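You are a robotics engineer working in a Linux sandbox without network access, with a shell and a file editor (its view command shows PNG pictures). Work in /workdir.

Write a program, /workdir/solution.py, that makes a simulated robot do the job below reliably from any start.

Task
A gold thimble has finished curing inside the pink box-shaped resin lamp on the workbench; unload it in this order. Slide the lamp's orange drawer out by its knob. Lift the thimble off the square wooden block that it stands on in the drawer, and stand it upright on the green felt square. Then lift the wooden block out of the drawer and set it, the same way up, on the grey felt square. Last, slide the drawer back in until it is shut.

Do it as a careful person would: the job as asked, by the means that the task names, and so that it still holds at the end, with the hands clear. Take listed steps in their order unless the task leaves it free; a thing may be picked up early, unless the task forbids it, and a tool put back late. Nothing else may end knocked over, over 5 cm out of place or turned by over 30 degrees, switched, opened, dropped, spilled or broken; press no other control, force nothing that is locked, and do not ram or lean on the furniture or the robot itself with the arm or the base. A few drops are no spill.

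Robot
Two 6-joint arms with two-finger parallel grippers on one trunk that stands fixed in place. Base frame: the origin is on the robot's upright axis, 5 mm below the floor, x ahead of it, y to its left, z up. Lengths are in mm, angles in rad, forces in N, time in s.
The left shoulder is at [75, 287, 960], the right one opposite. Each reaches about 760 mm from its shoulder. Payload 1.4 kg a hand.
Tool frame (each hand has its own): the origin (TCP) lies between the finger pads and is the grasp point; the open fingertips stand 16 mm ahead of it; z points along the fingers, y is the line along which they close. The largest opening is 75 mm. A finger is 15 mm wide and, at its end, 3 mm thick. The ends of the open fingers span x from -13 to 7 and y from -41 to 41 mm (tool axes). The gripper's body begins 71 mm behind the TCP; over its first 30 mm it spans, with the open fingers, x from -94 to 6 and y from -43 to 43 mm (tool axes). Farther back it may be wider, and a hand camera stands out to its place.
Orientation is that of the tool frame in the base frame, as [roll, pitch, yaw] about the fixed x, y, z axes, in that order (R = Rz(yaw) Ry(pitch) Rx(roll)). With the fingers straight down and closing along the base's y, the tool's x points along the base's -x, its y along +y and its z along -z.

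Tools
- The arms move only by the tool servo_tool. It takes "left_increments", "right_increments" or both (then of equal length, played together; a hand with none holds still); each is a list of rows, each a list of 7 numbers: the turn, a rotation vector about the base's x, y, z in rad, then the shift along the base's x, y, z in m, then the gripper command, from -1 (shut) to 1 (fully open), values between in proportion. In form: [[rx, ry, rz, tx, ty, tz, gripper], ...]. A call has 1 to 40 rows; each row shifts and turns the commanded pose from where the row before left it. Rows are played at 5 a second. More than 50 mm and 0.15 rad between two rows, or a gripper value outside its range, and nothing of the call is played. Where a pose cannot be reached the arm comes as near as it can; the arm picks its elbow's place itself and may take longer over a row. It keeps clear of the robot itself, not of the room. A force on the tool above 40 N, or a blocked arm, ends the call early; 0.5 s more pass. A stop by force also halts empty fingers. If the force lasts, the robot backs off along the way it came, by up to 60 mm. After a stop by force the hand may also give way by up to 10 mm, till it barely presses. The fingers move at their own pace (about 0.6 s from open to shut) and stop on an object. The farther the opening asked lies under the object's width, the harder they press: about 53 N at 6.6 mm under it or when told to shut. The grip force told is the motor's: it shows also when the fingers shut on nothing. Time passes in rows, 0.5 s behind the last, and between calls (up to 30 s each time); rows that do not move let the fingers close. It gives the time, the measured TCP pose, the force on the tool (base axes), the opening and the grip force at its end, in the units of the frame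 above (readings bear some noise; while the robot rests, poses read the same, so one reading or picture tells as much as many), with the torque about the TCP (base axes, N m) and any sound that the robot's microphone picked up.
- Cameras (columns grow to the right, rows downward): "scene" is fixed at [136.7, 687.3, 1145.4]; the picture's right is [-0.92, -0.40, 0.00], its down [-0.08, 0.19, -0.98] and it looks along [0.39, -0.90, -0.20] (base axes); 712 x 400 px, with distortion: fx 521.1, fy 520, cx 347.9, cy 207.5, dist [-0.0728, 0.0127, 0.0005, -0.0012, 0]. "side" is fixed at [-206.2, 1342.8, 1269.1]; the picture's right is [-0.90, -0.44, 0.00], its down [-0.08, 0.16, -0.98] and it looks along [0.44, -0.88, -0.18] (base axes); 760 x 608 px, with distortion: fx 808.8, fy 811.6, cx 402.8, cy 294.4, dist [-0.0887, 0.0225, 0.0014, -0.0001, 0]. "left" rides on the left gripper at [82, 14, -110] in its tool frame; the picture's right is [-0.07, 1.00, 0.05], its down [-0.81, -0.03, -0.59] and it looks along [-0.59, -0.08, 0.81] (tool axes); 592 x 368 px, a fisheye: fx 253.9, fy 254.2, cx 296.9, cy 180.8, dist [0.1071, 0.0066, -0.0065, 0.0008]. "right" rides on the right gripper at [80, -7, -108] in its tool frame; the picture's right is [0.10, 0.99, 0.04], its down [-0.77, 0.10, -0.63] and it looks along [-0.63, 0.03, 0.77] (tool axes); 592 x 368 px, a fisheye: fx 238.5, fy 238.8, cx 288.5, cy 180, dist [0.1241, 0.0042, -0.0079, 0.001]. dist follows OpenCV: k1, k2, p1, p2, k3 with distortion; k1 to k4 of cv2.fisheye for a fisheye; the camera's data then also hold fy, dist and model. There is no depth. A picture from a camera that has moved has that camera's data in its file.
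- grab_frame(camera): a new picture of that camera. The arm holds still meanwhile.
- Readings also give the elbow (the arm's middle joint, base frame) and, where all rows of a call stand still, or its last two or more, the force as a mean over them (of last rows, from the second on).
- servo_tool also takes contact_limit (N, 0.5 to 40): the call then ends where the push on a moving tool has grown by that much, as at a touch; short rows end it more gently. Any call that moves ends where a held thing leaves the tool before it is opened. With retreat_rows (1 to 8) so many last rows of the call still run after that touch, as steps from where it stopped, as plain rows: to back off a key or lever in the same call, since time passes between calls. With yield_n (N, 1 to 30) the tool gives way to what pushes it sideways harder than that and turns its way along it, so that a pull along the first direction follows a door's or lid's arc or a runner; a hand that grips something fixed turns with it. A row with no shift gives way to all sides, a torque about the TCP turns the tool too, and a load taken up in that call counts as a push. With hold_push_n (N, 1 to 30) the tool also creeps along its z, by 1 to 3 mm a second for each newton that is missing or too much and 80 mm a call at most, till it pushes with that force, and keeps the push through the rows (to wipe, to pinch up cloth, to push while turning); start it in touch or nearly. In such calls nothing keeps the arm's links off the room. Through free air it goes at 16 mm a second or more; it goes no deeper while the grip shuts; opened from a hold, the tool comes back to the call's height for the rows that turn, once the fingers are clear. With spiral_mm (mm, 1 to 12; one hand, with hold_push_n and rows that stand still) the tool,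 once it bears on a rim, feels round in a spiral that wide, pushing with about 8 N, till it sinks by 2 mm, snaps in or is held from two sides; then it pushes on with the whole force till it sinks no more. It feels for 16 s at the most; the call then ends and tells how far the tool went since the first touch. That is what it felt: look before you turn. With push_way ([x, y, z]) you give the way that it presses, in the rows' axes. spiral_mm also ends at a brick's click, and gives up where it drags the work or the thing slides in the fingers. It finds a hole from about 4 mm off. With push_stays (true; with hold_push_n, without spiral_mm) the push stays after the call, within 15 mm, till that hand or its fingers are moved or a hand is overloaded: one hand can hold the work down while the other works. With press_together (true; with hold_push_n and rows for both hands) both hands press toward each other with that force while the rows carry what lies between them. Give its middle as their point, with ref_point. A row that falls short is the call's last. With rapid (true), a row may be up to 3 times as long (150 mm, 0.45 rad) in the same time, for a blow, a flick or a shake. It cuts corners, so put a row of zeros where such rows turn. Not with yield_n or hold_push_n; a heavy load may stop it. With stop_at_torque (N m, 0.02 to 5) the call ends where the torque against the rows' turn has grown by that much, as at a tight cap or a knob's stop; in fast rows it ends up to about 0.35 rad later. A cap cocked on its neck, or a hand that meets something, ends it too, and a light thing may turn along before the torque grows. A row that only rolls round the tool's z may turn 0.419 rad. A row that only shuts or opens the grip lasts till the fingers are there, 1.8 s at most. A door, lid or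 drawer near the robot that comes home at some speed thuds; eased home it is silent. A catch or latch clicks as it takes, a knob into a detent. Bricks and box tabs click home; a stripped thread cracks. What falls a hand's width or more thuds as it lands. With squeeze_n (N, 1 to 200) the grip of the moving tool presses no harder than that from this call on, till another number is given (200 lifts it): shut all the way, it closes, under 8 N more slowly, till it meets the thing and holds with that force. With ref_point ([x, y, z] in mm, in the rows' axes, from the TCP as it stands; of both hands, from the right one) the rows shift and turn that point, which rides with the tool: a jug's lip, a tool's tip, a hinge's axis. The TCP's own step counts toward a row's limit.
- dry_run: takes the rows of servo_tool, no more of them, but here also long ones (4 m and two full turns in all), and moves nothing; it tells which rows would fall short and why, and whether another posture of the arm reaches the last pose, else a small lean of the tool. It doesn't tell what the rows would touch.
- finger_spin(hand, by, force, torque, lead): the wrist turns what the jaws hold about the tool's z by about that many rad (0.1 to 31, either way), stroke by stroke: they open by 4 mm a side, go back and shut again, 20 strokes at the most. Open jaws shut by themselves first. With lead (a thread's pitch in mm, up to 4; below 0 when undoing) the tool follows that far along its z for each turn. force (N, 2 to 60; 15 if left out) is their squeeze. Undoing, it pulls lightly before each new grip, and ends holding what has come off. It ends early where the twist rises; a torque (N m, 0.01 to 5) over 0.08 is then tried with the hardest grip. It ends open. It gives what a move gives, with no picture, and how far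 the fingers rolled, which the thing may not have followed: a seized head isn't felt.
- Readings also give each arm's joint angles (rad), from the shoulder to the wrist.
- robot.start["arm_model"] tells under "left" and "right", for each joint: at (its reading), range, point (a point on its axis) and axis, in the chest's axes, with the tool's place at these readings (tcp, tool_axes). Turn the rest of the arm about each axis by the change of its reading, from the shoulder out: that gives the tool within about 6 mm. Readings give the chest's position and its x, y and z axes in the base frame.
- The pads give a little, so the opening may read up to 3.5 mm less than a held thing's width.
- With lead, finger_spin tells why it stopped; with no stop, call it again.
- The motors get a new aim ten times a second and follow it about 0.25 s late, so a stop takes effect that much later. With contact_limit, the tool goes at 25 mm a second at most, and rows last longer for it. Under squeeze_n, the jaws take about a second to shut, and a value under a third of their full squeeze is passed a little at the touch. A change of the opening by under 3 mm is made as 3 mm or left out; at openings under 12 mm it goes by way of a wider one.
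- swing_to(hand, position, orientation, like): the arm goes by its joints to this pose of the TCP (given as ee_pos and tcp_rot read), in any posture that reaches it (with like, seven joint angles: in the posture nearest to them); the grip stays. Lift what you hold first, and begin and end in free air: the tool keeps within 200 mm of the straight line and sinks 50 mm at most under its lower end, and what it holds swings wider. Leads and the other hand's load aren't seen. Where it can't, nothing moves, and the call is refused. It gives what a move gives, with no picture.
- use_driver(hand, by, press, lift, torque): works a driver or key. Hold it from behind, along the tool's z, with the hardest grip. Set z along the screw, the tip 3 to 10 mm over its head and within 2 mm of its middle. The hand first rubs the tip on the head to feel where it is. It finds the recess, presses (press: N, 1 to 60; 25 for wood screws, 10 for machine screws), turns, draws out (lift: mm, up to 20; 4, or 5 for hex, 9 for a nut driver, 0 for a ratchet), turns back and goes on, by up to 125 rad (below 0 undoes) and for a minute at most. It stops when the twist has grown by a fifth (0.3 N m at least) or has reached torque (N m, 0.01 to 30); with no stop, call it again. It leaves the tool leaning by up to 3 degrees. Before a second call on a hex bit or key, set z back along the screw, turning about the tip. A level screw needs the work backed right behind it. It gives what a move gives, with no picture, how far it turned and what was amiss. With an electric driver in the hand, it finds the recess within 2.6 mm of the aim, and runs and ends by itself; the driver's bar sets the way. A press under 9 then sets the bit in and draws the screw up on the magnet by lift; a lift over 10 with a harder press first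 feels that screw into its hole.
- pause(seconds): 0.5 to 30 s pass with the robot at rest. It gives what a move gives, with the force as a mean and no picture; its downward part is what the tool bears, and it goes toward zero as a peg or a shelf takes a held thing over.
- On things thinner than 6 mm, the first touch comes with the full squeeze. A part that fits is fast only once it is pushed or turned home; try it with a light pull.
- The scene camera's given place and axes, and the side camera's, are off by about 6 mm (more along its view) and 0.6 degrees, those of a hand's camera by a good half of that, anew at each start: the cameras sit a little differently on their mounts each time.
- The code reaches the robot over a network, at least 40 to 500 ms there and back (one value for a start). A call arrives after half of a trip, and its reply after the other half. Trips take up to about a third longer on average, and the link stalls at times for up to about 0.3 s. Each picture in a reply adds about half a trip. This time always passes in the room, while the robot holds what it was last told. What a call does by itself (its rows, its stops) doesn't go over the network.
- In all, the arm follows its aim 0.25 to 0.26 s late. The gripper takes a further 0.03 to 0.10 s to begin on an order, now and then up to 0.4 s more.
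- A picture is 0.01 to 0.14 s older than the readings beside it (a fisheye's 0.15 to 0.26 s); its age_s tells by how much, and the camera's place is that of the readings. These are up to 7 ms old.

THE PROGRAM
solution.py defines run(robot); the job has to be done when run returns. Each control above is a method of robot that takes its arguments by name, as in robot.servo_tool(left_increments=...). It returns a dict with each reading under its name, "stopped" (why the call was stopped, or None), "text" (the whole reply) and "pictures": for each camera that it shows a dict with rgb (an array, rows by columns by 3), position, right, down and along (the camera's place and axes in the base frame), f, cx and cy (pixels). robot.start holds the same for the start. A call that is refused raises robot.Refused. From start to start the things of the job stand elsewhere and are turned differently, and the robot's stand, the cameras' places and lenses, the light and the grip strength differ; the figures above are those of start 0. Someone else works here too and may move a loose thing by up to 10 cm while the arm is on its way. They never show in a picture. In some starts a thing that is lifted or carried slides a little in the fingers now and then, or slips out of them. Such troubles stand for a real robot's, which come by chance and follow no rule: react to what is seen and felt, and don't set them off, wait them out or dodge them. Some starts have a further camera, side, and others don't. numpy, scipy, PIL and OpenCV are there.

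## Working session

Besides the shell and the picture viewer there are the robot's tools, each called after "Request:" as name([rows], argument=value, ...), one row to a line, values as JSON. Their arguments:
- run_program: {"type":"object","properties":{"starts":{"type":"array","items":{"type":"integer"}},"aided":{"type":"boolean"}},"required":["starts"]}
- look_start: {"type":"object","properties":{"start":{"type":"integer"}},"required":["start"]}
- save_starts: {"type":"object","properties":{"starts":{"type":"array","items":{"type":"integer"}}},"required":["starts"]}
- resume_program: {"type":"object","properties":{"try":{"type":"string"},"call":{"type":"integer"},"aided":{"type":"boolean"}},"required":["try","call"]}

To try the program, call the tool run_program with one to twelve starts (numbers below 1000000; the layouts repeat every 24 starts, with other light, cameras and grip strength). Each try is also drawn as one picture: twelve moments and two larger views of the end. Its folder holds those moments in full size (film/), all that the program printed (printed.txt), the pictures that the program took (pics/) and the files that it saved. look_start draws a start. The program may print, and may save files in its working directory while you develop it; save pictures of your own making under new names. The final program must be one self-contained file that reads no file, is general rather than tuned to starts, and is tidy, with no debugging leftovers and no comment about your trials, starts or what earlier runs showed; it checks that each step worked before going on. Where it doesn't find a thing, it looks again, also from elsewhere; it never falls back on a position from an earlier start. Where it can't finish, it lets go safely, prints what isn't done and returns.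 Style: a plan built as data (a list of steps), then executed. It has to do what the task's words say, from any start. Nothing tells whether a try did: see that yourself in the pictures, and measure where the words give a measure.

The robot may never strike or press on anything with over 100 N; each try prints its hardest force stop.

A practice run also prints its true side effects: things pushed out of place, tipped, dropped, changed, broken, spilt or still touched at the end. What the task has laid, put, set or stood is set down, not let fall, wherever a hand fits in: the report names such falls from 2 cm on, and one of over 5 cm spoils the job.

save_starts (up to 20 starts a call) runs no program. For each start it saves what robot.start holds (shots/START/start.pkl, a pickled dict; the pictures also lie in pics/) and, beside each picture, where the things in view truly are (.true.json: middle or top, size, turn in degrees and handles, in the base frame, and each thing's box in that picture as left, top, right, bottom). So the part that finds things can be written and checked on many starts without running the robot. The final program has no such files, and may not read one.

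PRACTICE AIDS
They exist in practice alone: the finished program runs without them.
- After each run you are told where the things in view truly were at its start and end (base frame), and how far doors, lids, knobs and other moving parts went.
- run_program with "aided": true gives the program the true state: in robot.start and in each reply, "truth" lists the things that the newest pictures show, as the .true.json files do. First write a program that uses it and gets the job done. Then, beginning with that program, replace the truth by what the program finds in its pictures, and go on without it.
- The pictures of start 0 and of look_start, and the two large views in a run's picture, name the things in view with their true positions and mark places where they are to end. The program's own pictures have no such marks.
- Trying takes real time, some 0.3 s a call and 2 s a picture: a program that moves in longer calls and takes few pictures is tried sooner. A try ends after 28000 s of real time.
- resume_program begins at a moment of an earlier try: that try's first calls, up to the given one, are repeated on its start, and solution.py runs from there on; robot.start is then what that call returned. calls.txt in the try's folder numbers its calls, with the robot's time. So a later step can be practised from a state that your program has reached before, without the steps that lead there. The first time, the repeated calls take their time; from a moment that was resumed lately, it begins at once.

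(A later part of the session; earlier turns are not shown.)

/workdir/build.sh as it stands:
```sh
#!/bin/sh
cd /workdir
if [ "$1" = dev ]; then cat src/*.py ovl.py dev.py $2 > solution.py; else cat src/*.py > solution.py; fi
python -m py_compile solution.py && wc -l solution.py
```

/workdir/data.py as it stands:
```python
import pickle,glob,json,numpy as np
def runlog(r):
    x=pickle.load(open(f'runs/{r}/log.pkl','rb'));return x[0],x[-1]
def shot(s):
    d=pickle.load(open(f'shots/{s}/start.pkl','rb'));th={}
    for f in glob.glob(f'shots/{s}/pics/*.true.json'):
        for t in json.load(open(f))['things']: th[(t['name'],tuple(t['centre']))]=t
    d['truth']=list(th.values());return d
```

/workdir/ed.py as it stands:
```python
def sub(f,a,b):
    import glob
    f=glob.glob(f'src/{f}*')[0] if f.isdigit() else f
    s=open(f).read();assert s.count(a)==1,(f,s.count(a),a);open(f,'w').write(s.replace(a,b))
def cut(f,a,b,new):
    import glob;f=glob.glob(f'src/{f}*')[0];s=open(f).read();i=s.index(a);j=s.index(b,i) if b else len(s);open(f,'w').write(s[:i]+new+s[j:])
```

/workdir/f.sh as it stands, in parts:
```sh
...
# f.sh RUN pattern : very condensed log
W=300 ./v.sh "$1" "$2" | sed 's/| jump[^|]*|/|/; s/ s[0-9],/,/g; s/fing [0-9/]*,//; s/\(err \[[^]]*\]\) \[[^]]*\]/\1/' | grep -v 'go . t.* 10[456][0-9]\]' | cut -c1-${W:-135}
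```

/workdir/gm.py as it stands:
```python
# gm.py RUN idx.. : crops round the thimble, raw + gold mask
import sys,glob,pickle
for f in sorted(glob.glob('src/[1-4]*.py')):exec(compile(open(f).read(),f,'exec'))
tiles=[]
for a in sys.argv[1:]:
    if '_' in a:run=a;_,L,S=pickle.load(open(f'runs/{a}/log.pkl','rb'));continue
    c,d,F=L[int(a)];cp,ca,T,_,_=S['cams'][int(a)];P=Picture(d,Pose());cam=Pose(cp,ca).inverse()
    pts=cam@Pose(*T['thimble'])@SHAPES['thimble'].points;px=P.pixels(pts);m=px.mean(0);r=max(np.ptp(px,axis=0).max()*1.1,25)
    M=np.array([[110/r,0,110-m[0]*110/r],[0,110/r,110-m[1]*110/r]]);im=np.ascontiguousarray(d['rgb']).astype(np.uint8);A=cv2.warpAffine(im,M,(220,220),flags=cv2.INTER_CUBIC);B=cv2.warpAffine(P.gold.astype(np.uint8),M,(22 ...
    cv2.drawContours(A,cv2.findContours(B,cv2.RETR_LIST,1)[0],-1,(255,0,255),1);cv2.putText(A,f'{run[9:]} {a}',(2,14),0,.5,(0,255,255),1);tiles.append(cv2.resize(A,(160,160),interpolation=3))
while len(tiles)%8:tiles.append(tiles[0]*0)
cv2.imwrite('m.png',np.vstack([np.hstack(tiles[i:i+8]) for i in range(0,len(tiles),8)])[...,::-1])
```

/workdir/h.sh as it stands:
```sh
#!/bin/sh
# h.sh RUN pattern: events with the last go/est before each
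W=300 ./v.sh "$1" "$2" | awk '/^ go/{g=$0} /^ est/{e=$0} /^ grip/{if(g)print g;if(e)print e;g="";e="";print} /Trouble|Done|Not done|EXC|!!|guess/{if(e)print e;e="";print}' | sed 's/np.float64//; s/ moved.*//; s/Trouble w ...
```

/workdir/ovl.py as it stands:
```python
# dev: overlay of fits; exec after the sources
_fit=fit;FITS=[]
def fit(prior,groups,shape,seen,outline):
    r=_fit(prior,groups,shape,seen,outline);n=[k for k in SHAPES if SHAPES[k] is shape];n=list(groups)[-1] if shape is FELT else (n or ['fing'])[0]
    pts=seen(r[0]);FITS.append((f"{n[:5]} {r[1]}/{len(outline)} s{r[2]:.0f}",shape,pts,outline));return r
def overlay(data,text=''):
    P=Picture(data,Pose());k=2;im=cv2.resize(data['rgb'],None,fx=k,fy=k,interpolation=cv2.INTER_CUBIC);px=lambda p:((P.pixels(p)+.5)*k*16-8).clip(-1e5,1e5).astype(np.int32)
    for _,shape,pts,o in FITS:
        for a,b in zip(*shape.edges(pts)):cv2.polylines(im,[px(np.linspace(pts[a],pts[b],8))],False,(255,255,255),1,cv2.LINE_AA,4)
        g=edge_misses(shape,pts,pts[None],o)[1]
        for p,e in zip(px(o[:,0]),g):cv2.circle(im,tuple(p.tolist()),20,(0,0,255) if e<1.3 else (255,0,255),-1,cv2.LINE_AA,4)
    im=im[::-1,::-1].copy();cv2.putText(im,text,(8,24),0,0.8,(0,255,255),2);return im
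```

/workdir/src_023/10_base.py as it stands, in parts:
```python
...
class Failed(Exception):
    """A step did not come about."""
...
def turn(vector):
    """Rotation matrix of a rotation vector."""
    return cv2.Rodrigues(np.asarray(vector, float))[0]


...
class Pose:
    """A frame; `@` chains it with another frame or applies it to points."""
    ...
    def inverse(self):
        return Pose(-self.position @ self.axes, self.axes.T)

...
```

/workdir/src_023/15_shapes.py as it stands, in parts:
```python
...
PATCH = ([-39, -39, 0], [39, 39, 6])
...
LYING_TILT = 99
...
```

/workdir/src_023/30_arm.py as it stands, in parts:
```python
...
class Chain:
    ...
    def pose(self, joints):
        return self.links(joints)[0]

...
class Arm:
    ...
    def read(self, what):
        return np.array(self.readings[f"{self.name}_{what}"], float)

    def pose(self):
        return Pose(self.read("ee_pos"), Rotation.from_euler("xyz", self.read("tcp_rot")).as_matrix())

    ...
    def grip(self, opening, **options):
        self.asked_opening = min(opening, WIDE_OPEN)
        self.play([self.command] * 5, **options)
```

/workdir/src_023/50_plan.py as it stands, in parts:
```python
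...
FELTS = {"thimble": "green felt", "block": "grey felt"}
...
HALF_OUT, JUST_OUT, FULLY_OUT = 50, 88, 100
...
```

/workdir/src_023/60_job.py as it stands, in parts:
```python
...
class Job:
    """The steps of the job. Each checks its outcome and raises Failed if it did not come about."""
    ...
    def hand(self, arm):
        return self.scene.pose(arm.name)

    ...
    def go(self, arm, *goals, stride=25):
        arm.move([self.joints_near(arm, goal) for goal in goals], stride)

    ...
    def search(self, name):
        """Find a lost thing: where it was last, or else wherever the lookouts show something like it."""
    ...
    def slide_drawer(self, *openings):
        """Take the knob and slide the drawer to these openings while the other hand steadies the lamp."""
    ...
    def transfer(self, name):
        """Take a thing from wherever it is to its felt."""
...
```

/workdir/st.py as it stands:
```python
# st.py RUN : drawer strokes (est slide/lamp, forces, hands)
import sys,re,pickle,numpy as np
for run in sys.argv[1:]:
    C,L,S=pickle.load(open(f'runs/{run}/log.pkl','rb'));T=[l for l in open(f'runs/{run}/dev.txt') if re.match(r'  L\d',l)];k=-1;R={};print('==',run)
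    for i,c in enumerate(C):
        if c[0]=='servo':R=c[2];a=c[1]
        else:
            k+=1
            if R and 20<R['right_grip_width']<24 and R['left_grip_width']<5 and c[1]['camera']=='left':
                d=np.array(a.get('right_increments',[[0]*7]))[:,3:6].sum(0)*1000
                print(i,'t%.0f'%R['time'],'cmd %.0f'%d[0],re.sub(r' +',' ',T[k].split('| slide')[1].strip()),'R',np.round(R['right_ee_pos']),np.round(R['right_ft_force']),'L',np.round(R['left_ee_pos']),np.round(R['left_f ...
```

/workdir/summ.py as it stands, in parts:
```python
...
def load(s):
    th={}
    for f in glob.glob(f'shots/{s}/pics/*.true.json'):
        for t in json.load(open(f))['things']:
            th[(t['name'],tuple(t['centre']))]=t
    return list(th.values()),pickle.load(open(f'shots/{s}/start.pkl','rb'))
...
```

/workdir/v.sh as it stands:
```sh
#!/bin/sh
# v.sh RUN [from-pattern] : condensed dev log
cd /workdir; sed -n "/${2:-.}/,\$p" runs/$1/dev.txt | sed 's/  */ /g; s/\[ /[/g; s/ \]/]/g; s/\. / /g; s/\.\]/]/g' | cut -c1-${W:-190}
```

```bash
cd /workdir && for s in 261 242; do W=250 ./v.sh 023_start$s | sed '/Trouble/q' | grep '^ L\|press' | sed 's/| jump[^|]*|/|/' | cut -c1-170; done
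```

```text
 L0 l | fing 144/256 s1, drawe 56/58 s1, green 44/47 s0, grey 63/63 s1, lamp 8/14 s0 | slide 0.3 lamp [647.6 -33.7 -3.8]
 L1 r | fing 145/175 s5, drawe 65/72 s2, green 103/103 s5, grey 62/62 s3, lamp 8/16 s0 | slide -0.5 lamp [650.5 -36.6 -2.6]
 L2 l | drawe 131/134 s9, lamp 35/40 s0 | slide -0.5 lamp [647.3 -42.5 -4.2]
 L3 l | drawe 183/196 s1, lamp 59/70 s1 | slide -0.4 lamp [644.6 -40.1 -4.2]
 L4 l | drawe 207/223 s1, lamp 55/75 s1 | slide -0.2 lamp [644 -39.1 -4.2]
 press l [-0 -0 -2] moved [0.3 -0.5 -0.5] [-0 0.1 -0.1] F [6.2 -2.7 2.1]
 press l [-0 -0 -18] moved [-4.8 1.6 -14.5] [0.9 2.4 -0.2] F [2.9 -1.6 17.6]
 L5 l | drawe 195/212 s1, lamp 61/77 s2 | slide 0.0 lamp [643.5 -38.5 -4.1]
 L6 r | fing 110/248 s0, drawe 157/175 s9, grey 87/89 s6, lamp 29/34 s1 | slide -0.3 lamp [655.8 -23.2 -2.4]
 L7 r | fing 107/205 s0, drawe 195/249 s1, lamp 33/37 s1 | slide -0.4 lamp [658.8 -18.9 -2.1]
 L8 r | fing 109/203 s1, drawe 226/277 s3, lamp 35/39 s0 | slide -0.2 lamp [657.4 -20.2 -2.2]
 L9 r | drawe 149/183 s0, grey 165/169 s2, lamp 36/40 s1 | slide 16.7 lamp [660.9 -17.8 -2]
 L10 l | drawe 95/146 s1, lamp 61/76 s3 | slide 16.9 lamp [659.9 -17.4 -1.5]
 L0 l | fing 143/223 s2, drawe 8/32 s5, green 37/46 s1, grey 59/60 s3 | slide 0.0 lamp [0 0 0]
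 L1 r | fing 130/207 s0, drawe 70/78 s1, grey 60/62 s3, lamp 6/13 s0 | slide 0.0 lamp [585 -104.3 -5.8]
 L2 l | drawe 111/122 s6, lamp 38/40 s0 | slide -0.9 lamp [577.2 -107.1 -5.2]
 L3 l | drawe 204/216 s11, lamp 65/76 s2 | slide -0.8 lamp [586.5 -109.3 -4.6]
 L4 l | drawe 223/240 s13, lamp 68/75 s3 | slide -0.8 lamp [589.9 -108.8 -4.1]
 press l [-0 -0 -2] moved [-0.3 -2.6 -0.5] [-0.3 -0.4 -0.1] F [12.1 -7.8 4]
 press l [-0 -0 -18] moved [-8.1 4.9 -15.1] [2.1 3.8 -0.1] F [1.4 -1.1 17.7]
 L5 l | drawe 228/249 s1, lamp 69/74 s3 | slide -0.4 lamp [590.4 -109.3 -4.2]
 L6 r | fing 100/207 s1, drawe 146/155 s6, lamp 28/31 s1 | slide -0.5 lamp [597.7 -101.6 -3.6]
 L7 r | fing 122/231 s1, drawe 195/228 s2, lamp 30/38 s1 | slide -0.3 lamp [601.7 -96.8 -3.2]
 L8 r | fing 139/202 s0, drawe 232/238 s1, lamp 29/37 s0 | slide -0.1 lamp [602.9 -95.5 -3]
 L9 r | drawe 124/135 s0, lamp 34/40 s0 | slide 12.1 lamp [603.7 -95.7 -2.7]
 L10 l | drawe 115/140 s0, lamp 74/79 s2 | slide 11.4 lamp [603.4 -95.4 -2.6]
 L11 r | drawe 154/173 s0, grey 58/58 s1, lamp 21/26 s0 | slide 53.1 lamp [604.6 -95.4 -2.8]
 L12 l | drawe 70/102 s2, lamp 68/75 s2 | slide 50.3 lamp [601.5 -92.5 -2.8]
```

```bash
cd /workdir && python - <<'E'
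from ed import sub,cut
sub('60','self.lamp_stood, self.taken_at = None, {}','self.rested_at, self.taken_at = None, {}')
sub('60','''        self.lamp_stood = scene.pose("lamp").position
''','''        self.rested_at = scene.relative(arm.name, "lamp").position
''')
sub('60','''np.linalg.norm(scene.pose("lamp").position - self.lamp_stood) > 20''','''np.linalg.norm(scene.relative(self.left.name, "lamp").position - self.rested_at) > 20''')
sub('40','''    def groups(self, name):''','''    def relative(self, name, frame):
        return self.pose(frame).inverse() @ self.pose(name)

    def groups(self, name):''')
sub('60','pose = self.scene.pose(FELTS[name]).inverse() @ self.scene.pose(name)','pose = self.scene.relative(name, FELTS[name])')
sub('50','scene.pose("lamp").inverse() @ scene.pose(FELTS[name]).position','scene.relative(FELTS[name], "lamp").position')
sub('50','scene.pose(name).inverse() @ scene.pose(arm.name)','scene.relative(arm.name, name)')
sub('60','''    def confirm(self, name):''','''    def centre(self, name):
        """If the open drawer kept a thing off its felt's middle, push the drawer half in and move the thing there."""
        scene = self.scene
        if name in scene.lost or np.linalg.norm(scene.relative(name, FELTS[name]).position - Z * PATCH[1][2]) > 15:
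            if scene.slide > HALF_OUT + 10:
                self.slide_drawer(HALF_OUT)
            self.transfer(name)

    def confirm(self, name):''')
sub('60','''    ("slide the drawer shut",''','''    ("see that the block does not overhang its felt", Job.centre, ("block",)),
    ("slide the drawer shut",''')
E
cat > drop3.py <<'E'

# lay the thimble down on purpose (dev only): drop from 30 mm with a tilt
DROPS={'thimble':[22]}
_close=Job.close_on
def close_on(J,arm,name):
    _close(J,arm,name)
    if DROPS.get(name):
        rg=np.random.default_rng(int(arm.readings['time']*10));a=rg.uniform(0,6.28)
        h=J.hand(arm);J.go(arm,Pose(h.position+(0,0,45),turn(np.r_[np.cos(a),np.sin(a),0]*.05)@h.axes),stride=10);DROPS[name].pop()
        arm.grip(arm.read('grip_width')+5);arm.grip(0)
        raise Failed('DROPPED ON PURPOSE')
Job.close_on=close_on
E
W=200 ./v.sh 016_start26 'left the tool' | grep 'true slide\|guess' | head -5 | cut -c1-150; python gm.py 021_start209 30 31 32 42 43 44 52 53 54 55 60 61 62 63 64 65; grep -B1 guess runs/021_start209/dev.txt | grep -c guess;  grep -B3 guess runs/021_start209/dev.txt | grep -o '^  L[0-9]*' | tr -d '\n'
```

```text
 guess thimble 0 0.75 up 0.75 [576.5 -87.4 36.2]
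 guess thimble 0 0.76 up 0.76 [576.3 -86.6 36]
 guess thimble 0 0.79 up 0.79 [577.7 -88.1 35.8]
16
  L26  L27  L28  L38  L39  L40  L41  L42  L43  L44  L53  L54  L55  L61  L62  L63
```

View /workdir/m.png

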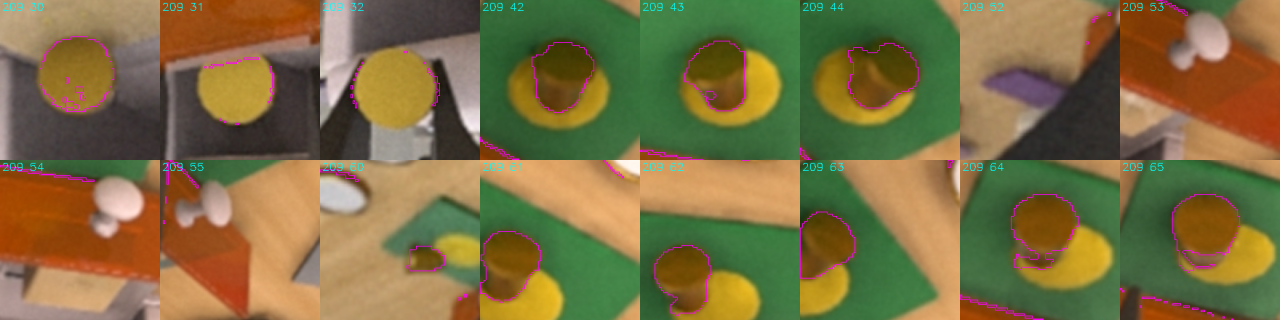

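```bash
cd /workdir && time python ly.py 2 | tail -13; python - <<'E'
from ed import sub,cut
sub('50','''    leans = [0, 5, 10] + [15, 20, -5, -10, -15, -20, LYING_TILT, -LYING_TILT] * (name == "thimble")
''','''    leans = [*range(-30, 31, 5), LYING_TILT, -LYING_TILT] if name == "thimble" else [0, 5, 10]
''')
sub('50','too_flat if too_flat < 20 else','too_flat if too_flat < 30 else')
sub('60','((0, 50), (-25, 15), (25, 15))','((0, 50), (-40, 15), (40, 15))')
E
python ly.py 2 | tail -13
```

```text
0 T:X T:r84/0r2/0=UP15 B:r11/0r1/0=UP10 B:r0/0r1/0=UP10 F:r0/0=UP10 11s
2 T:r147/0r2/0=UP10 T:r76/2r0/0=UP20 B:r0/0r0/0=UP15 B:r0/0r0/0=UP15 F:r0/0r0/0=UP15 14s
4 T:r154/0=UP10 T:r197/0r0/0=UP15 B:r0/0r25/0=UP10 B:r0/0=UP15 F:r0/0r0/0=UP15 11s
6 T:l32/74r0/0=UP15 T:l64/74r0/0=UP15 B:r0/0r0/0=UP10 B:r8/0=UP10 F:r0/0=UP10 10s
8 T:r153/0r2/0=UP15 T:X B:r0/48=UP20 B:r0/0=UP15 F:r1/0=UP10 7s
10 T:X T:l173/57r0/0r0/0r0/0 B:r0/0=UP20 B:r0/2=UP10 F:r5/0=UP10 10s
12 T:X T:r122X B:r0/0r0/0r0/0r0/0 B:r0/0r11/0=UP10 F:r0/0=UP15 9s
14 T:l154/90r0/0=UP15 T:X B:r0/0r2/0=UP15 B:r0/0=UP20 F:r0/0=UP15 9s
16 T:l33/0l4/4l6/4l6/4 T:l93/4l6/4l6/4l6/4 B:r0/2r0/0r0/0r0/0 B:r0/2r0/0r0/0r0/0 F:r11/25r0/0r0/0r0/0 29s
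18 T:r84/0=UP10 T:r81/43r0/0=UP20 B:r0/0=UP20 B:r0/0l2/0=UP15 F:r0/0=UP15 10s
20 T:r154/0=UP10 T:r82/0=UP10 B:r0/0r0/0=UP15 B:r0/0r0/0=UP15 F:r0/0r0/0=UP15 10s
22 T:X T:r93/0=UP10 B:r0/0l22/22r0/0=UP15 B:X F:r0/0r0/0r0/0r0/0 14s
{'T': '14/24', 'B': '20/24', 'F': '10/12'}
0 T:X T:r84/0r2/0=UP15 B:r11/2=UP10 B:r0/2=UP10 F:r0/0=UP10 8s
2 T:r154/0=UP20 T:r76/2r0/0=UP20 B:r0/0r0/0=UP15 B:r0/0r0/0=UP15 F:r0/0=UP25 13s
4 T:r154/0=UP10 T:r197/0r0/0=UP15 B:r0/2=UP10 B:r0/0=UP15 F:r0/0=UP25 8s
6 T:l32/74r0/0=UP15 T:l64/74r0/0=UP15 B:r0/0=UP20 B:r0/2=UP10 F:r0/0=UP10 9s
8 T:r153/0r2/0=UP15 T:X B:r0/2=UP10 B:r0/0=UP15 F:r1/0=UP10 8s
10 T:X T:l173/57r0/0r0/0=UP30 B:l0/0r0/0=UP15 B:r0/2=UP10 F:r0/2=UP10 13s
12 T:X T:r122X B:r0/0r0/0r0/0r0/0 B:r0/0=UP15 F:r0/0=UP15 10s
14 T:l154/90r0/0=UP15 T:X B:r0/0l0/0r0/0=UP15 B:r0/0=UP20 F:r0/0=UP15 12s
16 T:l33/0r0/4=UP10 T:l86/3l6/4l6/4l6/4 B:r0/2r0/0r0/0r0/0 B:r0/2r0/0r0/0r0/0 F:r11/25r0/0r0/0r0/0 34s
18 T:r84/0=UP10 T:r81/43r0/0=UP20 B:r0/2=UP10 B:r0/2=UP10 F:r0/0=UP15 10s
20 T:r154/0=UP10 T:r82/0=UP10 B:r0/0r0/0=UP15 B:r0/0r0/0=UP15 F:r0/2=UP20 10s
22 T:X T:r81/2=UP10 B:r0/0r0/3=UP30 B:X F:r0/0r0/0r0/0r0/0 17s
{'T': '16/24', 'B': '20/24', 'F': '10/12'}
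real	1m17.041s
user	2m20.376s
sys	0m2.189s
```

```bash
cd /workdir && ./build.sh dev drop3.py
```

```text
1409 solution.py
```

Request:
run_program(starts=[1,3,18,261], aided=true)

```text
start 1: the program ran to its end; ended at 288 s after 197 calls; force stops 0; side effects: none; picture: runs/024_start1/film.png
truly, at the start (base frame, mm): resin lamp tray middle [666.0, 16.0, 878.0], slid to 0.0 (shut 0.0, open 105.0); felt patch middle [455.0, -229.0, 862.0], turned -167.0 degrees; printing block middle [672.0, 16.0, 884.0], turned -85.0 degrees; felt patch middle [424.0, 137.0, 862.0], turned 164.0 degrees; resin pendant middle [388.0, -54.0, 863.0], turned -68.0 degrees; leather patch middle [343.0, 570.0, 861.0], turned -85.0 degrees; resin pendant middle [402.0, 18.0, 863.0], turned -103.0 degrees; embosser crank middle [479.0, 572.0, 918.0], turned to 0.0 degrees (shut 0.0, open 1080.0); leather patch middle [335.0, 660.0, 861.0], turned -85.0 degrees; wooden tag middle [426.0, 284.0, 862.0], turned -141.0 degrees; tape cassette middle [490.0, -343.0, 867.0], turned -54.0 degrees; felt flower middle [370.0, 205.0, 862.0], turned -88.0 degrees; embosser roller middle [573.0, 580.0, 933.0], turned to 0.0 degrees (shut 0.0, open 360.0); chipboard tag middle [422.0, -433.0, 861.0], turned -96.0 degrees; label printer text key middle [648.0, -171.0, 911.0], slid to -0.0 (shut 0.0, open 3.0); embosser bed middle [566.0, 655.0, 895.0], slid to 0.0 (shut 0.0, open 200.0)
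truly, at the end (base frame, mm): resin lamp tray middle [666.0, 16.0, 878.0], slid to 0.0 (shut 0.0, open 105.0); thimble middle [457.0, -229.0, 876.0], turned 132.0 degrees; felt patch middle [455.0, -229.0, 862.0], turned -167.0 degrees; printing block middle [424.0, 140.0, 877.0], turned -114.0 degrees; felt patch middle [424.0, 137.0, 862.0], turned 164.0 degrees; felt flower middle [370.0, 205.0, 862.0], turned -88.0 degrees; wooden tag middle [426.0, 284.0, 862.0], turned -141.0 degrees; tape cassette middle [490.0, -343.0, 867.0], turned -54.0 degrees; resin pendant middle [388.0, -54.0, 863.0], turned -68.0 degrees; glue gun dock power switch middle [585.0, 200.0, 884.0], turned to -10.0 degrees (shut -10.0, open 10.0); glue gun trigger middle [633.0, 234.0, 959.0], slid to -0.0 (shut 0.0, open 9.0); chipboard tag middle [422.0, -433.0, 861.0], turned -96.0 degrees; resin pendant middle [402.0, 18.0, 863.0], turned -103.0 degrees; glue gun middle [658.0, 236.0, 948.0], turned -85.0 degrees; rubber stamp middle [527.0, -439.0, 894.0], turned -108.0 degrees; label printer print key middle [654.0, -241.0, 911.0], slid to -0.0 (shut 0.0, open 3.0)
truly, parts that move: resin lamp tray slides from 0 (shut) to 105 (open) mm: 0 at the start, 0 to 101.3 on the way, 0 at the end; embosser crank turns from 0 (shut) to 1080 (open) degrees: 0 at the start, 0 to 0 on the way, 0 at the end; embosser roller turns from 0 (shut) to 360 (open) degrees: 0 at the start, 0 to 0 on the way, 0 at the end; label printer text key slides from 0 (shut) to 3 (open) mm: -0 at the start, -0 to -0 on the way, -0 at the end; embosser bed slides from 0 (shut) to 200 (open) mm: 0 at the start, 0 to 0 on the way, 0 at the end; glue gun dock power switch turns from -10 (shut) to 10 (open) degrees: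 -10 at the start, -10 to -10 on the way, -10 at the end; glue gun trigger slides from 0 (shut) to 9 (open) mm: -0 at the start, -0 to -0 on the way, -0 at the end; label printer print key slides from 0 (shut) to 3 (open) mm: -0 at the start, -0 to -0 on the way, -0 at the end

start 3: the program ran to its end; ended at 113 s after 88 calls; force stops 0; side effects: thimble tipped; thimble was dropped, not set down; print block was dragged, not carried; picture: runs/024_start3/film.png
truly, at the start (base frame, mm): resin lamp tray middle [701.0, -37.0, 881.0], slid to 0.0 (shut 0.0, open 105.0); thimble middle [706.0, -37.0, 909.0], turned -89.0 degrees; felt patch middle [412.0, -173.0, 865.0], turned 43.0 degrees; printing block middle [706.0, -37.0, 887.0], turned -89.0 degrees; felt patch middle [502.0, 70.0, 865.0], turned 30.0 degrees; resin pendant middle [436.0, -85.0, 866.0], turned -89.0 degrees; felt flower middle [421.0, 168.0, 865.0], turned -90.0 degrees; resin pendant middle [416.0, -18.0, 866.0], turned -76.0 degrees; wooden tag middle [438.0, 241.0, 865.0], turned -92.0 degrees; tape cassette middle [513.0, -321.0, 870.0], turned -72.0 degrees; label printer text key middle [669.0, -223.0, 914.0], slid to -0.0 (shut 0.0, open 3.0); glue gun dock power switch middle [632.0, 152.0, 887.0], turned to -10.0 degrees (shut -10.0, open 10.0); resin lamp start key middle [697.0, -87.0, 954.0], slid to -0.0 (shut 0.0, open 3.0); label printer print key middle [671.0, -293.0, 914.0], slid to -0.0 (shut 0.0, open 3.0); chipboard tag middle [489.0, -495.0, 864.0], turned -87.0 degrees; glue gun trigger middle [682.0, 183.0, 962.0], slid to -0.0 (shut 0.0, open 9.0)
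truly, at the end (base frame, mm): resin lamp tray middle [597.0, -39.0, 881.0], slid to 103.7 (shut 0.0, open 105.0); thimble middle [631.0, -167.0, 869.0], turned 178.0 degrees; felt patch middle [412.0, -173.0, 865.0], turned 43.0 degrees; printing block middle [602.0, -39.0, 887.0], turned -89.0 degrees; felt patch middle [502.0, 70.0, 865.0], turned 30.0 degrees; wooden tag middle [438.0, 241.0, 865.0], turned -92.0 degrees; felt flower middle [421.0, 168.0, 865.0], turned -90.0 degrees; tape cassette middle [513.0, -321.0, 870.0], turned -72.0 degrees; resin pendant middle [436.0, -85.0, 866.0], turned -89.0 degrees; resin pendant middle [416.0, -18.0, 866.0], turned -76.0 degrees; glue gun dock power switch middle [632.0, 152.0, 887.0], turned to -10.0 degrees (shut -10.0, open 10.0); glue gun trigger middle [682.0, 183.0, 962.0], slid to -0.0 (shut 0.0, open 9.0); label printer text key middle [669.0, -223.0, 914.0], slid to -0.0 (shut 0.0, open 3.0); chipboard tag middle [489.0, -495.0, 864.0], turned -87.0 degrees; label printer print key middle [671.0, -293.0, 914.0], slid to -0.0 (shut 0.0, open 3.0); leather patch middle [416.0, 538.0, 864.0], turned -89.0 degrees
truly, parts that move: resin lamp tray slides from 0 (shut) to 105 (open) mm: 0 at the start, 0 to 103.7 on the way, 103.7 at the end; label printer text key slides from 0 (shut) to 3 (open) mm: -0 at the start, -0 to -0 on the way, -0 at the end; glue gun dock power switch turns from -10 (shut) to 10 (open) degrees: -10 at the start, -10 to -10 on the way, -10 at the end; resin lamp start key slides from 0 (shut) to 3 (open) mm: -0 at the start, -0 to -0 on the way, -0 at the end; label printer print key slides from 0 (shut) to 3 (open) mm: -0 at the start, -0 to -0 on the way, -0 at the end; glue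 gun trigger slides from 0 (shut) to 9 (open) mm: -0 at the start, -0 to -0 on the way, -0 at the end; embosser crank turns from 0 (shut) to 1080 (open) degrees: 0 at the start, 0 to 0 on the way, 0 at the end; embosser roller turns from 0 (shut) to 360 (open) degrees: 0 at the start, 0 to 0 on the way, 0 at the end

start 18: the program ran to its end; ended at 126 s after 88 calls; force stops 0; side effects: thimble tipped; thimble was dropped, not set down; print block was dragged, not carried; picture: runs/024_start18/film.png
truly, at the start (base frame, mm): resin lamp tray middle [704.0, 10.0, 880.0], slid to 0.0 (shut 0.0, open 105.0); thimble middle [710.0, 9.0, 910.0], turned -92.0 degrees; felt patch middle [479.0, -119.0, 864.0], turned 141.0 degrees; printing block middle [710.0, 9.0, 886.0], turned -92.0 degrees; felt patch middle [524.0, 218.0, 864.0], turned 160.0 degrees; resin pendant middle [417.0, 40.0, 865.0], turned -45.0 degrees; felt flower middle [432.0, 236.0, 864.0], turned -90.0 degrees; resin pendant middle [420.0, -26.0, 865.0], turned -151.0 degrees; wooden tag middle [456.0, 383.0, 864.0], turned -150.0 degrees; tape cassette middle [517.0, -286.0, 869.0], turned -54.0 degrees; chipboard tag middle [451.0, -378.0, 863.0], turned -113.0 degrees; glue gun dock power switch middle [646.0, 202.0, 886.0], turned to -10.0 degrees (shut -10.0, open 10.0); glue gun trigger middle [697.0, 230.0, 961.0], slid to -0.0 (shut 0.0, open 9.0); glue gun dock middle [692.0, 230.0, 881.0], turned -92.0 degrees; label printer text key middle [663.0, -174.0, 913.0], slid to -0.0 (shut 0.0, open 3.0); glue gun middle [722.0, 229.0, 950.0], turned -92.0 degrees
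truly, at the end (base frame, mm): resin lamp tray middle [602.0, 13.0, 880.0], slid to 101.3 (shut 0.0, open 105.0); thimble middle [678.0, -22.0, 882.0], turned 33.0 degrees; felt patch middle [479.0, -119.0, 864.0], turned 141.0 degrees; printing block middle [610.0, 14.0, 886.0], turned -92.0 degrees; felt patch middle [524.0, 218.0, 864.0], turned 160.0 degrees; felt flower middle [432.0, 236.0, 864.0], turned -90.0 degrees; tape cassette middle [517.0, -286.0, 869.0], turned -54.0 degrees; chipboard tag middle [451.0, -378.0, 863.0], turned -113.0 degrees; wooden tag middle [456.0, 383.0, 864.0], turned -150.0 degrees; resin pendant middle [417.0, 40.0, 865.0], turned -45.0 degrees; resin pendant middle [420.0, -26.0, 865.0], turned -151.0 degrees; rubber stamp middle [526.0, -458.0, 896.0], turned -70.0 degrees; label printer print key middle [661.0, -244.0, 913.0], slid to -0.0 (shut 0.0, open 3.0); glue gun dock power switch middle [646.0, 202.0, 886.0], turned to -10.0 degrees (shut -10.0, open 10.0); label printer text key middle [663.0, -174.0, 913.0], slid to -0.0 (shut 0.0, open 3.0); glue gun trigger middle [697.0, 230.0, 961.0], slid to -0.0 (shut 0.0, open 9.0)
truly, parts that move: resin lamp tray slides from 0 (shut) to 105 (open) mm: 0 at the start, 0 to 101.4 on the way, 101.3 at the end; glue gun dock power switch turns from -10 (shut) to 10 (open) degrees: -10 at the start, -10 to -10 on the way, -10 at the end; glue gun trigger slides from 0 (shut) to 9 (open) mm: -0 at the start, -0 to -0 on the way, -0 at the end; label printer text key slides from 0 (shut) to 3 (open) mm: -0 at the start, -0 to -0 on the way, -0 at the end; label printer print key slides from 0 (shut) to 3 (open) mm: -0 at the start, -0 to -0 on the way, -0 at the end; resin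 lamp start key slides from 0 (shut) to 3 (open) mm: -0 at the start, -0 to -0 on the way, -0 at the end; embosser crank turns from 0 (shut) to 1080 (open) degrees: 0 at the start, 0 to 0 on the way, 0 at the end

start 261: the program ran to its end; ended at 372 s after 229 calls; force stops 0; side effects: none; picture: runs/024_start261/film.png
truly, at the start (base frame, mm): resin lamp tray middle [721.0, -43.0, 887.0], slid to 0.0 (shut 0.0, open 105.0); felt patch middle [424.0, -167.0, 871.0], turned -103.0 degrees; printing block middle [726.0, -43.0, 893.0], turned -95.0 degrees; felt patch middle [549.0, 0.0, 871.0], turned -142.0 degrees; resin pendant middle [453.0, -68.0, 871.0], turned -96.0 degrees; felt flower middle [478.0, 205.0, 870.0], turned -93.0 degrees; resin pendant middle [445.0, 1.0, 871.0], turned -75.0 degrees; wooden tag middle [504.0, 259.0, 870.0], turned -61.0 degrees; chipboard tag middle [411.0, -416.0, 869.0], turned -98.0 degrees; tape cassette middle [503.0, -367.0, 876.0], turned -39.0 degrees; leather patch middle [494.0, 558.0, 870.0], turned -95.0 degrees; label printer text key middle [672.0, -224.0, 919.0], slid to -0.0 (shut 0.0, open 3.0); embosser crank middle [628.0, 537.0, 926.0], turned to 0.0 degrees (shut 0.0, open 1080.0); label printer print key middle [666.0, -294.0, 919.0], slid to -0.0 (shut 0.0, open 3.0); glue gun dock power switch middle [671.0, 152.0, 892.0], turned to -10.0 degrees (shut -10.0, open 10.0); resin lamp start key middle [712.0, -92.0, 959.0], slid to -0.0 (shut 0.0, open 3.0)
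truly, at the end (base frame, mm): resin lamp tray middle [724.0, -42.0, 887.0], slid to 0.1 (shut 0.0, open 105.0); thimble middle [425.0, -169.0, 885.0], turned -176.0 degrees; felt patch middle [424.0, -167.0, 871.0], turned -103.0 degrees; printing block middle [546.0, 1.0, 885.0], turned -122.0 degrees; felt patch middle [549.0, 0.0, 871.0], turned -142.0 degrees; felt flower middle [478.0, 205.0, 870.0], turned -93.0 degrees; wooden tag middle [504.0, 259.0, 870.0], turned -61.0 degrees; chipboard tag middle [411.0, -416.0, 869.0], turned -98.0 degrees; tape cassette middle [503.0, -367.0, 876.0], turned -39.0 degrees; resin pendant middle [453.0, -68.0, 871.0], turned -96.0 degrees; resin pendant middle [445.0, 1.0, 871.0], turned -75.0 degrees; label printer print key middle [666.0, -294.0, 919.0], slid to -0.0 (shut 0.0, open 3.0); glue gun dock power switch middle [671.0, 152.0, 892.0], turned to -10.0 degrees (shut -10.0, open 10.0); label printer text key middle [672.0, -224.0, 919.0], slid to -0.0 (shut 0.0, open 3.0); rubber stamp middle [607.0, -417.0, 903.0], turned -105.0 degrees; glue gun trigger middle [724.0, 178.0, 967.0], slid to -0.0 (shut 0.0, open 9.0)
truly, parts that move: resin lamp tray slides from 0 (shut) to 105 (open) mm: 0 at the start, 0 to 104.3 on the way, 0.1 at the end; label printer text key slides from 0 (shut) to 3 (open) mm: -0 at the start, -0 to -0 on the way, -0 at the end; embosser crank turns from 0 (shut) to 1080 (open) degrees: 0 at the start, 0 to 0 on the way, 0 at the end; label printer print key slides from 0 (shut) to 3 (open) mm: -0 at the start, -0 to -0 on the way, -0 at the end; glue gun dock power switch turns from -10 (shut) to 10 (open) degrees: -10 at the start, -10 to -10 on the way, -10 at the end; resin lamp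 start key slides from 0 (shut) to 3 (open) mm: -0 at the start, -0 to -0 on the way, -0 at the end; glue gun trigger slides from 0 (shut) to 9 (open) mm: -0 at the start, -0 to -0 on the way, -0 at the end; label printer lid turns from 0 (shut) to 100 (open) degrees: -0 at the start, -0 to -0 on the way, -0 at the end
```

```bash
cd /workdir && for s in 1 3 18 261; do echo == $s; ./h.sh 024_start$s 'PURPOSE' | grep -v '((' | sed 's/ F \[[^]]*\]//' | sed '/Done: stand/q' | uniq -c | sed 's/^ *//' | head -24; done; ./h.sh 024_start261 'Done: set' | grep -v '((' | sed 's/ F \[[^]]*\]//'
```

```text
== 1
1 T: DROPPED ON PURPOSE
1  guess thimble 0 0.78 up 0.78 [588.1 -105.5 0]
1  guess thimble 0 0.80 up 0.80 [587.9 -106.1 0]
1  guess thimble 0 0.84 up 0.84 [587.6 -107.4 0]
1  go r t116 [573 -100 881] pitch 37 yaw -13 err [-0.5 -1 -0.3] w 39.1
1  est thimble bench [587.7 -108.9 0.1] tilt 0 true ([578.0, -104.0], 1.0, 0)
1  grip r (0,) 0.1
1 T: the thimble is not between the fingers
1  guess thimble 0 0.13 up 0.13 [530.3 -118.2 0]
1  guess thimble 7 0.78 up 0.75 [524 -128.5 11]
1  guess thimble 0 0.75 up 0.75 [517.8 -125.1 0]
1  guess thimble 0 0.78 up 0.78 [517.3 -123.2 0]
1  guess thimble 0 0.74 up 0.74 [517.5 -126 0]
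1  go r t165 [506 -118 881] pitch 35 yaw 15 err [-0.9 -0 -1.9] w 39.1
1  est thimble bench [519.9 -122.6 -0.5] tilt 0 true ([511.0, -120.0], 1.0, 0)
1  grip r (0,) 16.0
1  go r t179 [452 -230 883] pitch 34 yaw 4 err [0.3 0.5 1.6] w 16.4
1  est thimble right [463.9 -232 5] tilt 0 true ([457.0, -229.0], 6.0, 0)
1  est thimble bench [467.7 -231.2 4.2] tilt 1 true ([457.0, -229.0], 6.0, 0)
1 Done: stand the thimble on the green felt
== 3
1 T: DROPPED ON PURPOSE
1  guess thimble 5 0.85 up 0.60 [638 -166.9 11]
1  guess thimble 5 0.81 up 0.57 [636.1 -174.3 11]
1  guess thimble 6 0.63 up 0.46 [641.7 -173.2 11]
1 T: no hand can get there
1  est thimble bench [637.4 -169.2 11] tilt 99 true ([631.0, -167.0], -3.0, 99)
1 T: no hand can get there
1  est thimble bench [637.4 -168.7 11] tilt 99 true ([631.0, -167.0], -3.0, 99)
1 T: no hand can get there
1  est thimble bench [637.6 -168.3 10.9] tilt 99 true ([631.0, -167.0], -3.0, 99)
1 T: no hand can get there
1  est thimble bench [637.7 -167.9 10.9] tilt 99 true ([631.0, -167.0], -3.0, 99)
1 T: no hand can get there
1  est thimble bench [637.8 -167.6 10.8] tilt 99 true ([631.0, -167.0], -3.0, 99)
1 Not done: stand the thimble on the green felt; set the block on the grey felt; see that the block does not overhang its 
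== 18
1 T: DROPPED ON PURPOSE
1  guess thimble 18 0.60 up 0.54 [674.8 -17.5 24]
1  guess thimble 17 0.66 up 0.61 [678.7 -14.8 24]
1  guess thimble 18 0.65 up 0.57 [676.3 -17.5 24]
5 T: no hand can get there
1 Not done: stand the thimble on the green felt; set the block on the grey felt; see that the block does not overhang its 
== 261
1 T: DROPPED ON PURPOSE
1  guess thimble 10 0.80 up 0.67 [627 -20.2 47.6]
1  guess thimble 10 0.74 up 0.70 [628.4 -19.2 47.5]
1  guess thimble 10 0.86 up 0.61 [624.3 -20.7 47.5]
1  go r t134 [601 -48 909] pitch 43 yaw -1 err [0.1 -1.2 2.5] w 41.4
1  grip r (0,) 16.8
1  go r t157 [437 -179 899] pitch 43 yaw 100 err [-0.1 0.3 6.8] w 13.7
1  est thimble right [440.3 -158 11.7] tilt 9 true ([425.0, -167.0], 5.0, 9)
1  est thimble bench [440.8 -158.4 7.2] tilt 9 true ([425.0, -169.0], 6.0, 0)
1 Done: stand the thimble on the green felt
Done: set the block on the grey felt
 go r t235 [563 -41 890] pitch 50 yaw 28 err [-0.4 -0.7 -0.3] w 40.9
 est block bench [528.7 20.3 2.4] tilt 2 true ([519.0, 3.0], 5.0, 0)
 grip r (0,) 32.7
 go l t274 [518 -6 910] pitch 40 yaw -2 err [-0.4 0.4 -2.1] w 75.0
 est block bench [526.5 20.3 2.8] tilt 2 true ([519.0, 3.0], 5.0, 0)
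 grip l (0,) 27.3
 go l t289 [549 -9 912] pitch 39 yaw -32 err [-1.7 -0.3 -1.1] w 49.3
 est block left [553.2 17.9 2.5] tilt 0 true ([546.0, 1.0], 5.0, 2)
 est block bench [554.3 17.2 2.6] tilt 2 true ([546.0, 1.0], 5.0, 0)
Done: see that the block does not overhang its felt
 go r t324 [604 -43 891] pitch 51 yaw 28 err [-1.1 -0.6 -0.2] w 40.0
 grip r (0,) 32.3
 est block bench [554.7 16 2.5] tilt 1 true ([546.0, 1.0], 5.0, 0)
Done: slide the drawer shut
 est thimble bench [437.9 -158.6 7.1] tilt 9 true ([425.0, -169.0], 6.0, 0)
Done: see that the thimble still stands on its felt
 est block bench [553.4 16.5 2.6] tilt 1 true ([546.0, 1.0], 5.0, 0)
Done: see that the block is still on its felt
```

```bash
cd /workdir && W=190 ./v.sh 024_start1 'PURPOSE' | sed 's/| jump[^|]*|/|/' | sed -n '/587.6 -107.4/,/530.3/p' | grep -v 'go l' | cut -c1-150; python - <<'E'
import pickle
C,L,S=pickle.load(open('runs/024_start1/log.pkl','rb'))
for i,c in enumerate(C):
    if c[0]=='servo' and 114<c[2]['time']<125:
        print(i,c[1].get('squeeze_n'),c[2]['time'],c[2]['right_grip_width'],c[2]['right_finger_force'],c[2]['right_ft_force'])
E
```

```text
 guess thimble 0 0.84 up 0.84 [587.6 -107.4 0]
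 go r t108 [531 -96 1011] pitch 37 yaw -13 err [-2.8 -0.6 -0.3] [0.1 0.2 0.3] F [-7.9 -6 -4.3] w 42.0
 go r t110 [533 -95 962] pitch 37 yaw -13 err [-1.1 0.3 -0.4] [-0.1 0.1 0.1] F [9.6 5.1 2] w 39.1
 L27 r | fing 101/226 s1, drawe 251/276 s2, green 56/56 s1, lamp 34/36 s2, thimb 38/38 s0, block 45/50 s1 B0.34 | slide 97.9 lamp [605
 true slide 101.2 lamp [596.8 10.1 894] 5.1 imble [578.0, -104.0] z1 t0 block [573.0, 6.0] z13 t0
 est thimble bench [587.7 -108.9 0.1] tilt 0 true ([578.0, -104.0], 1.0, 0)
 go r t111 [562 -97 920] pitch 37 yaw -13 err [-0.8 -0.2 -2.1] [-0 0.3 0.2] F [-4.9 -2.1 -1] w 39.1
 L28 r | fing 135/235 s0, drawe 237/274 s1, lamp 37/42 s5, block 34/40 s6 B0.30 | slide 98.8 lamp [603.7 2.9 4.2]
 true slide 101.2 lamp [596.8 10.1 894] 5.1 imble [511.0, -120.0] z1 t0 block [573.0, 6.0] z13 t0
 go r t114 [571 -100 891] pitch 37 yaw -13 err [-0.5 -1.2 -1.7] [-0.1 0.1 -0] F [-9.6 -3.8 -1.1] w 39.1
 L29 r | fing 141/227 s0, drawe 202/234 s2, lamp 42/44 s1 B0.22 | slide 98.7 lamp [603.1 2.1 4.2]
 true slide 101.2 lamp [596.8 10.1 894] 5.1 imble [511.0, -120.0] z1 t0 block [573.0, 6.0] z13 t0
 go r t116 [573 -100 881] pitch 37 yaw -13 err [-0.5 -1 -0.3] [0 -0.1 -0.1] F [2.8 1.5 2.1] w 39.1
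 grip r (0,) None 0.1 moved [0.2 -0.2 -2.6]
Trouble with 'stand the thimble on the green felt': the thimble is not between the fingers
 grip r (np.float64(19.0),) None 0.0 moved [0 0 0]
 go r t123 [558 -100 914] pitch 37 yaw -13 err [-1.5 0.6 -2.8] [-0.2 0.5 0.1] F [7.3 3.7 -1.5] w 19.0
 go r t126 [373 -238 1053] pitch 28 yaw 31 err [0 0.4 0.9] [0 -0.3 -0] F [4.4 0.3 2.2] w 75.0
 L30 r | fing 131/231 s0, drawe 75/81 s0, green 110/110 s1, grey 54/54 s1, block 21/22 s0 B0.38 | slide 97.7 lamp [602.8 2.7 4.2]
 true slide 101.2 lamp [596.8 10.1 894] 5.1 imble [511.0, -120.0] z1 t0 block [573.0, 6.0] z13 t0
 L31 l | fing 152/220 s0, drawe 59/66 s1, green 37/41 s0, grey 92/92 s1, lamp 8/14 s0, block 25/29 s0 B0.40 | slide 97.6 lamp [602.5 3.3 4.2]
 true slide 101.2 lamp [596.8 10.1 894] 5.1 imble [511.0, -120.0] z1 t0 block [573.0, 6.0] z13 t0
 go r t132 [558 -110 981] pitch 28 yaw 15 err [-2.9 -0.5 -0.4] [-0.4 0 0] F [-11.6 -4.9 -4] w 75.0
 L32 r | fing 152/225 s0, drawe 155/168 s3, grey 57/57 s2, lamp 23/23 s0, block 49/56 s2 B0.44 | slide 98.1 lamp [604.1 4.2 4.4]
 true slide 101.2 lamp [596.8 10.1 894] 5.1 imble [511.0, -120.0] z1 t0 block [573.0, 6.0] z13 t0
 guess thimble 0 0.13 up 0.13 [530.3 -118.2 0]
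76 None 115.5 39.1 0.0 [2.8, 1.5, 2.1]
77 20 119.4 0.0 0.1 [-3.1, -1.0, -0.1]
78 None 121.3 19.0 0.0 [-3.6, -1.2, -0.6]
79 None 122.8 19.0 0.1 [7.3, 3.7, -1.5]
```

```bash
cd /workdir; cat > sg.py <<'E'
import glob,re,sys
for r in sorted(sum([glob.glob(f'runs/{p}_*/dev.txt') for p in sys.argv[1:]],[])):
    L=open(r).read().split('\n');out=[]
    for key,n in(('Done: slide the drawer out','thimb'),('Done: stand the','block')):
        i=[k for k,l in enumerate(L) if l.startswith(key)]
        if not i:continue
        o=[]
        for l in L[i[0]:]:
            if l.startswith('  grip'):break
            if l.startswith('  L'):
                f=l.split('|')[1];m=re.search(n+r' (\d+/\d+)',f);j=re.search(n+r' ([\d.]+)',l.split('|')[2]);b=re.search(r'B0(\S+)',f)
                o.append((m[1] if m else '-')+('(%.0f)'%float(j[1]) if j else '!')+(b[1] if b and n=='block' else ''))
        out.append(' '.join(o))
    print(r[5:17],' | '.join(out))
E
python sg.py 016 019 022 023
```

```text
016_start132 34/40(4) 37/42(3) 3/13! | 41/46(3).36 -!.28 -!.16
016_start17/ 37/37(4) 44/45(2) 46/56(2) | 52/62(6).33 55/60(4).32 -!.26
016_start26/ 38/38(2) 48/48(3) 52/52(2) | 54/61(2).34 55/62(2).33 54/58(1).30
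016_start34/ 36/36(3) 44/44(2) 17/17(2) | 44/52(4).39 51/56(4).35 -!.17
019_start200 34/36(4) 34/34(3) -! | -!.27 -!.17 -!.07
019_start201 38/38(6) 47/48(8) 46/48(2) | 58/61(4).33 53/59(6).32 -!.20
019_start202 38/38(3) 49/49(1) 19/22(2) | 48/55(5).33 -!.26 -!.16
019_start203 29/30(8) -! -! | 43/53(5).34 -!.18 -!.10
019_start204 43/45(5) 44/44(4) 1/13! | 49/54(6).34 -!.28 -!.14
019_start205 31/34(3) 36/38(3) -! | 55/57(4).33 60/67(3).34 -!.27
019_start206 33/36(3) 27/30(4) -! | -!.27 -!.15 -!.12
019_start207 43/43(4) 43/43(4) -! | 40/56(7).31 -!.27 -!.16
019_start208 33/35(3) 27/28(1) -! | -!.27 -!.17 -!.10
019_start209 38/38(5) 51/51(2) 45/47(4) | 57/62(6).37 68/76(6).34 -!.29
019_start210 35/37(4) 38/38(2) -! | 34/46(5).34 -!.26 -!.16
019_start211 35/35(8) 44/44(3) -! | 38/43(8).32 -!.29 -!.09
022_start20/ 41/41(5) 51/51(3) 45/45(1) | 55/63(7).34 63/68(3).34 -!.28
022_start209 39/39(5) 51/51(4) 45/56(3) | 61/62(5).33 67/76(5).32 -!.24
022_start5/d 38/38(5) 48/48(8) 48/48(4) | 48/61(4).33 -!.30 -!.20
022_start7/d 32/33(6) 15/16(3) -! | 39/47(9).31 -!.24 -!.16
023_start240 32/36(3) 25/32(4) -! | 45/52(9).35 40/53(6).30 -!.14
023_start241 33/33(4) 42/42(4) 30/30(4) | -!.28 -!.28 -!.17
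023_start242 36/36(2) 45/45(3) 50/50(2) | 63/65(2).37 65/72(3).34 -!.24
023_start243 34/36(4) 40/43(2) 23/36(1) | -!.30 -!.28 -!.18
023_start244 41/41(4) 48/65(3) 46/48(1) | 63/66(2).33 57/67(3).34 -!.27
023_start246 37/41(4) 28/32(2) 8/12! | 46/55(12).32 58/62(3).33 -!.18
023_start261 33/33(1) 24/24(4) -! | -!.29 -!.18 -!.12
023_start262 38/38(5) 45/45(2) 11/13! | 35/48(4).34 -!.26 -!.13
023_start263 37/37(1) 44/44(2) -! | 49/53(4).31 -!.28 -!.14
```

```bash
cd /workdir && for s in 241 243 246; do python - <<E
import pickle
C,L,S=pickle.load(open('runs/023_start$s/log.pkl','rb'))
print([i for i,c in enumerate(C) if 'thud' in c[2].get('text','')])
E
python st.py 023_start$s | sed 's/  */ /g; s/\. / /g; s/\.\]/]/g; s/\[ /[/g' | tail -4; done; awk 'length>120{print FILENAME": "FNR": "length}' src/*.py
```

```text
[122]
115 t151 cmd 11 49.7 lamp [606.8 10.5 4.3] R [546 8 898] [-6 -4 2] L [643 58 954] [-2 1 17]
118 t154 cmd 25 25.5 lamp [607.9 9.8 4 ] R [571 9 897] [-13 -6 2] L [643 58 954] [-3 1 17]
121 t156 cmd 19 5.6 lamp [608.7 8.9 4 ] R [590 12 897] [-7 -3 2] L [643 58 954] [-2 0 17]
124 t160 cmd 10 -2.3 lamp [608.6 8.3 3.8] R [598 12 898] [-8 -5 2] L [643 58 954] [-2 1 16]
[156]
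152 t208 cmd 21 8.8 lamp [638.3 -25.8 1.9] R [622 -40 890] [-13 -5 1] L [670 10 956] [-2 1 17]
155 t210 cmd 4 5.0 lamp [638.6 -25.8 2 ] R [626 -40 890] [-8 -3 0] L [670 10 956] [-1 1 17]
158 t215 cmd 9 -0.4 lamp [639.1 -25.9 1.6] R [632 -39 890] [-11 -4 2] L [670 10 956] [-2 1 16]
161 t218 cmd 4 -0.5 lamp [639.3 -25.9 1.4] R [632 -39 890] [-13 -4 2] L [670 10 956] [-1 1 17]
[122]
118 t160 cmd 25 26.2 lamp [639.9 26.7 3 ] R [609 27 890] [-8 -4 0] L [673 74 975] [-4 1 17]
121 t163 cmd 20 7.0 lamp [637.7 26.7 3.8] R [630 28 890] [-10 -6 0] L [673 74 975] [-3 1 16]
124 t168 cmd 11 0.3 lamp [638.8 25.9 3.5] R [637 28 890] [-12 -6 2] L [673 74 975] [-4 2 17]
127 t172 cmd 4 -0.5 lamp [639.9 25.6 3.3] R [638 28 889] [-12 -7 2] L [673 74 975] [-4 2 17]
src/15_shapes.py: 33: 121
src/20_picture.py: 100: 125
src/40_scene.py: 117: 121
src/50_plan.py: 19: 122
```

```bash
cd /workdir && python - <<'E'
import glob,re
for r in sorted(sum([glob.glob(f'runs/{p}_*/dev.txt') for p in('016','019','022','023','024')],[])):
    T=open(r).read();i=T.find('Done: stand the')
    if i<0:continue
    T=T[:T.index('  grip',i)];B=[float(x) for x in re.findall(r'B(0\.\d+)',T)]
    print(r[14:17],len(re.findall(r'jump block',T)),max(B),end=' | ')
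E
```

```text
132 7 0.43 | 17/ 8 0.38 | 26/ 15 0.43 | 34/ 7 0.45 | 200 5 0.35 | 201 6 0.39 | 202 6 0.42 | 203 1 0.34 | 204 8 0.53 | 205 7 0.45 | 206 4 0.51 | 207 4 0.35 | 208 9 0.51 | 209 7 0.42 | 210 3 0.34 | 211 6 0.38 | 20/ 6 0.4 | 209 7 0.38 | 5/d 7 0.43 | 7/d 5 0.36 | 240 6 0.35 | 241 5 0.36 | 242 7 0.45 | 243 7 0.45 | 244 9 0.51 | 246 7 0.36 | 261 3 0.38 | 262 6 0.41 | 263 6 0.36 | 1/d 19 0.47 | 261 11 0.45 | 
```

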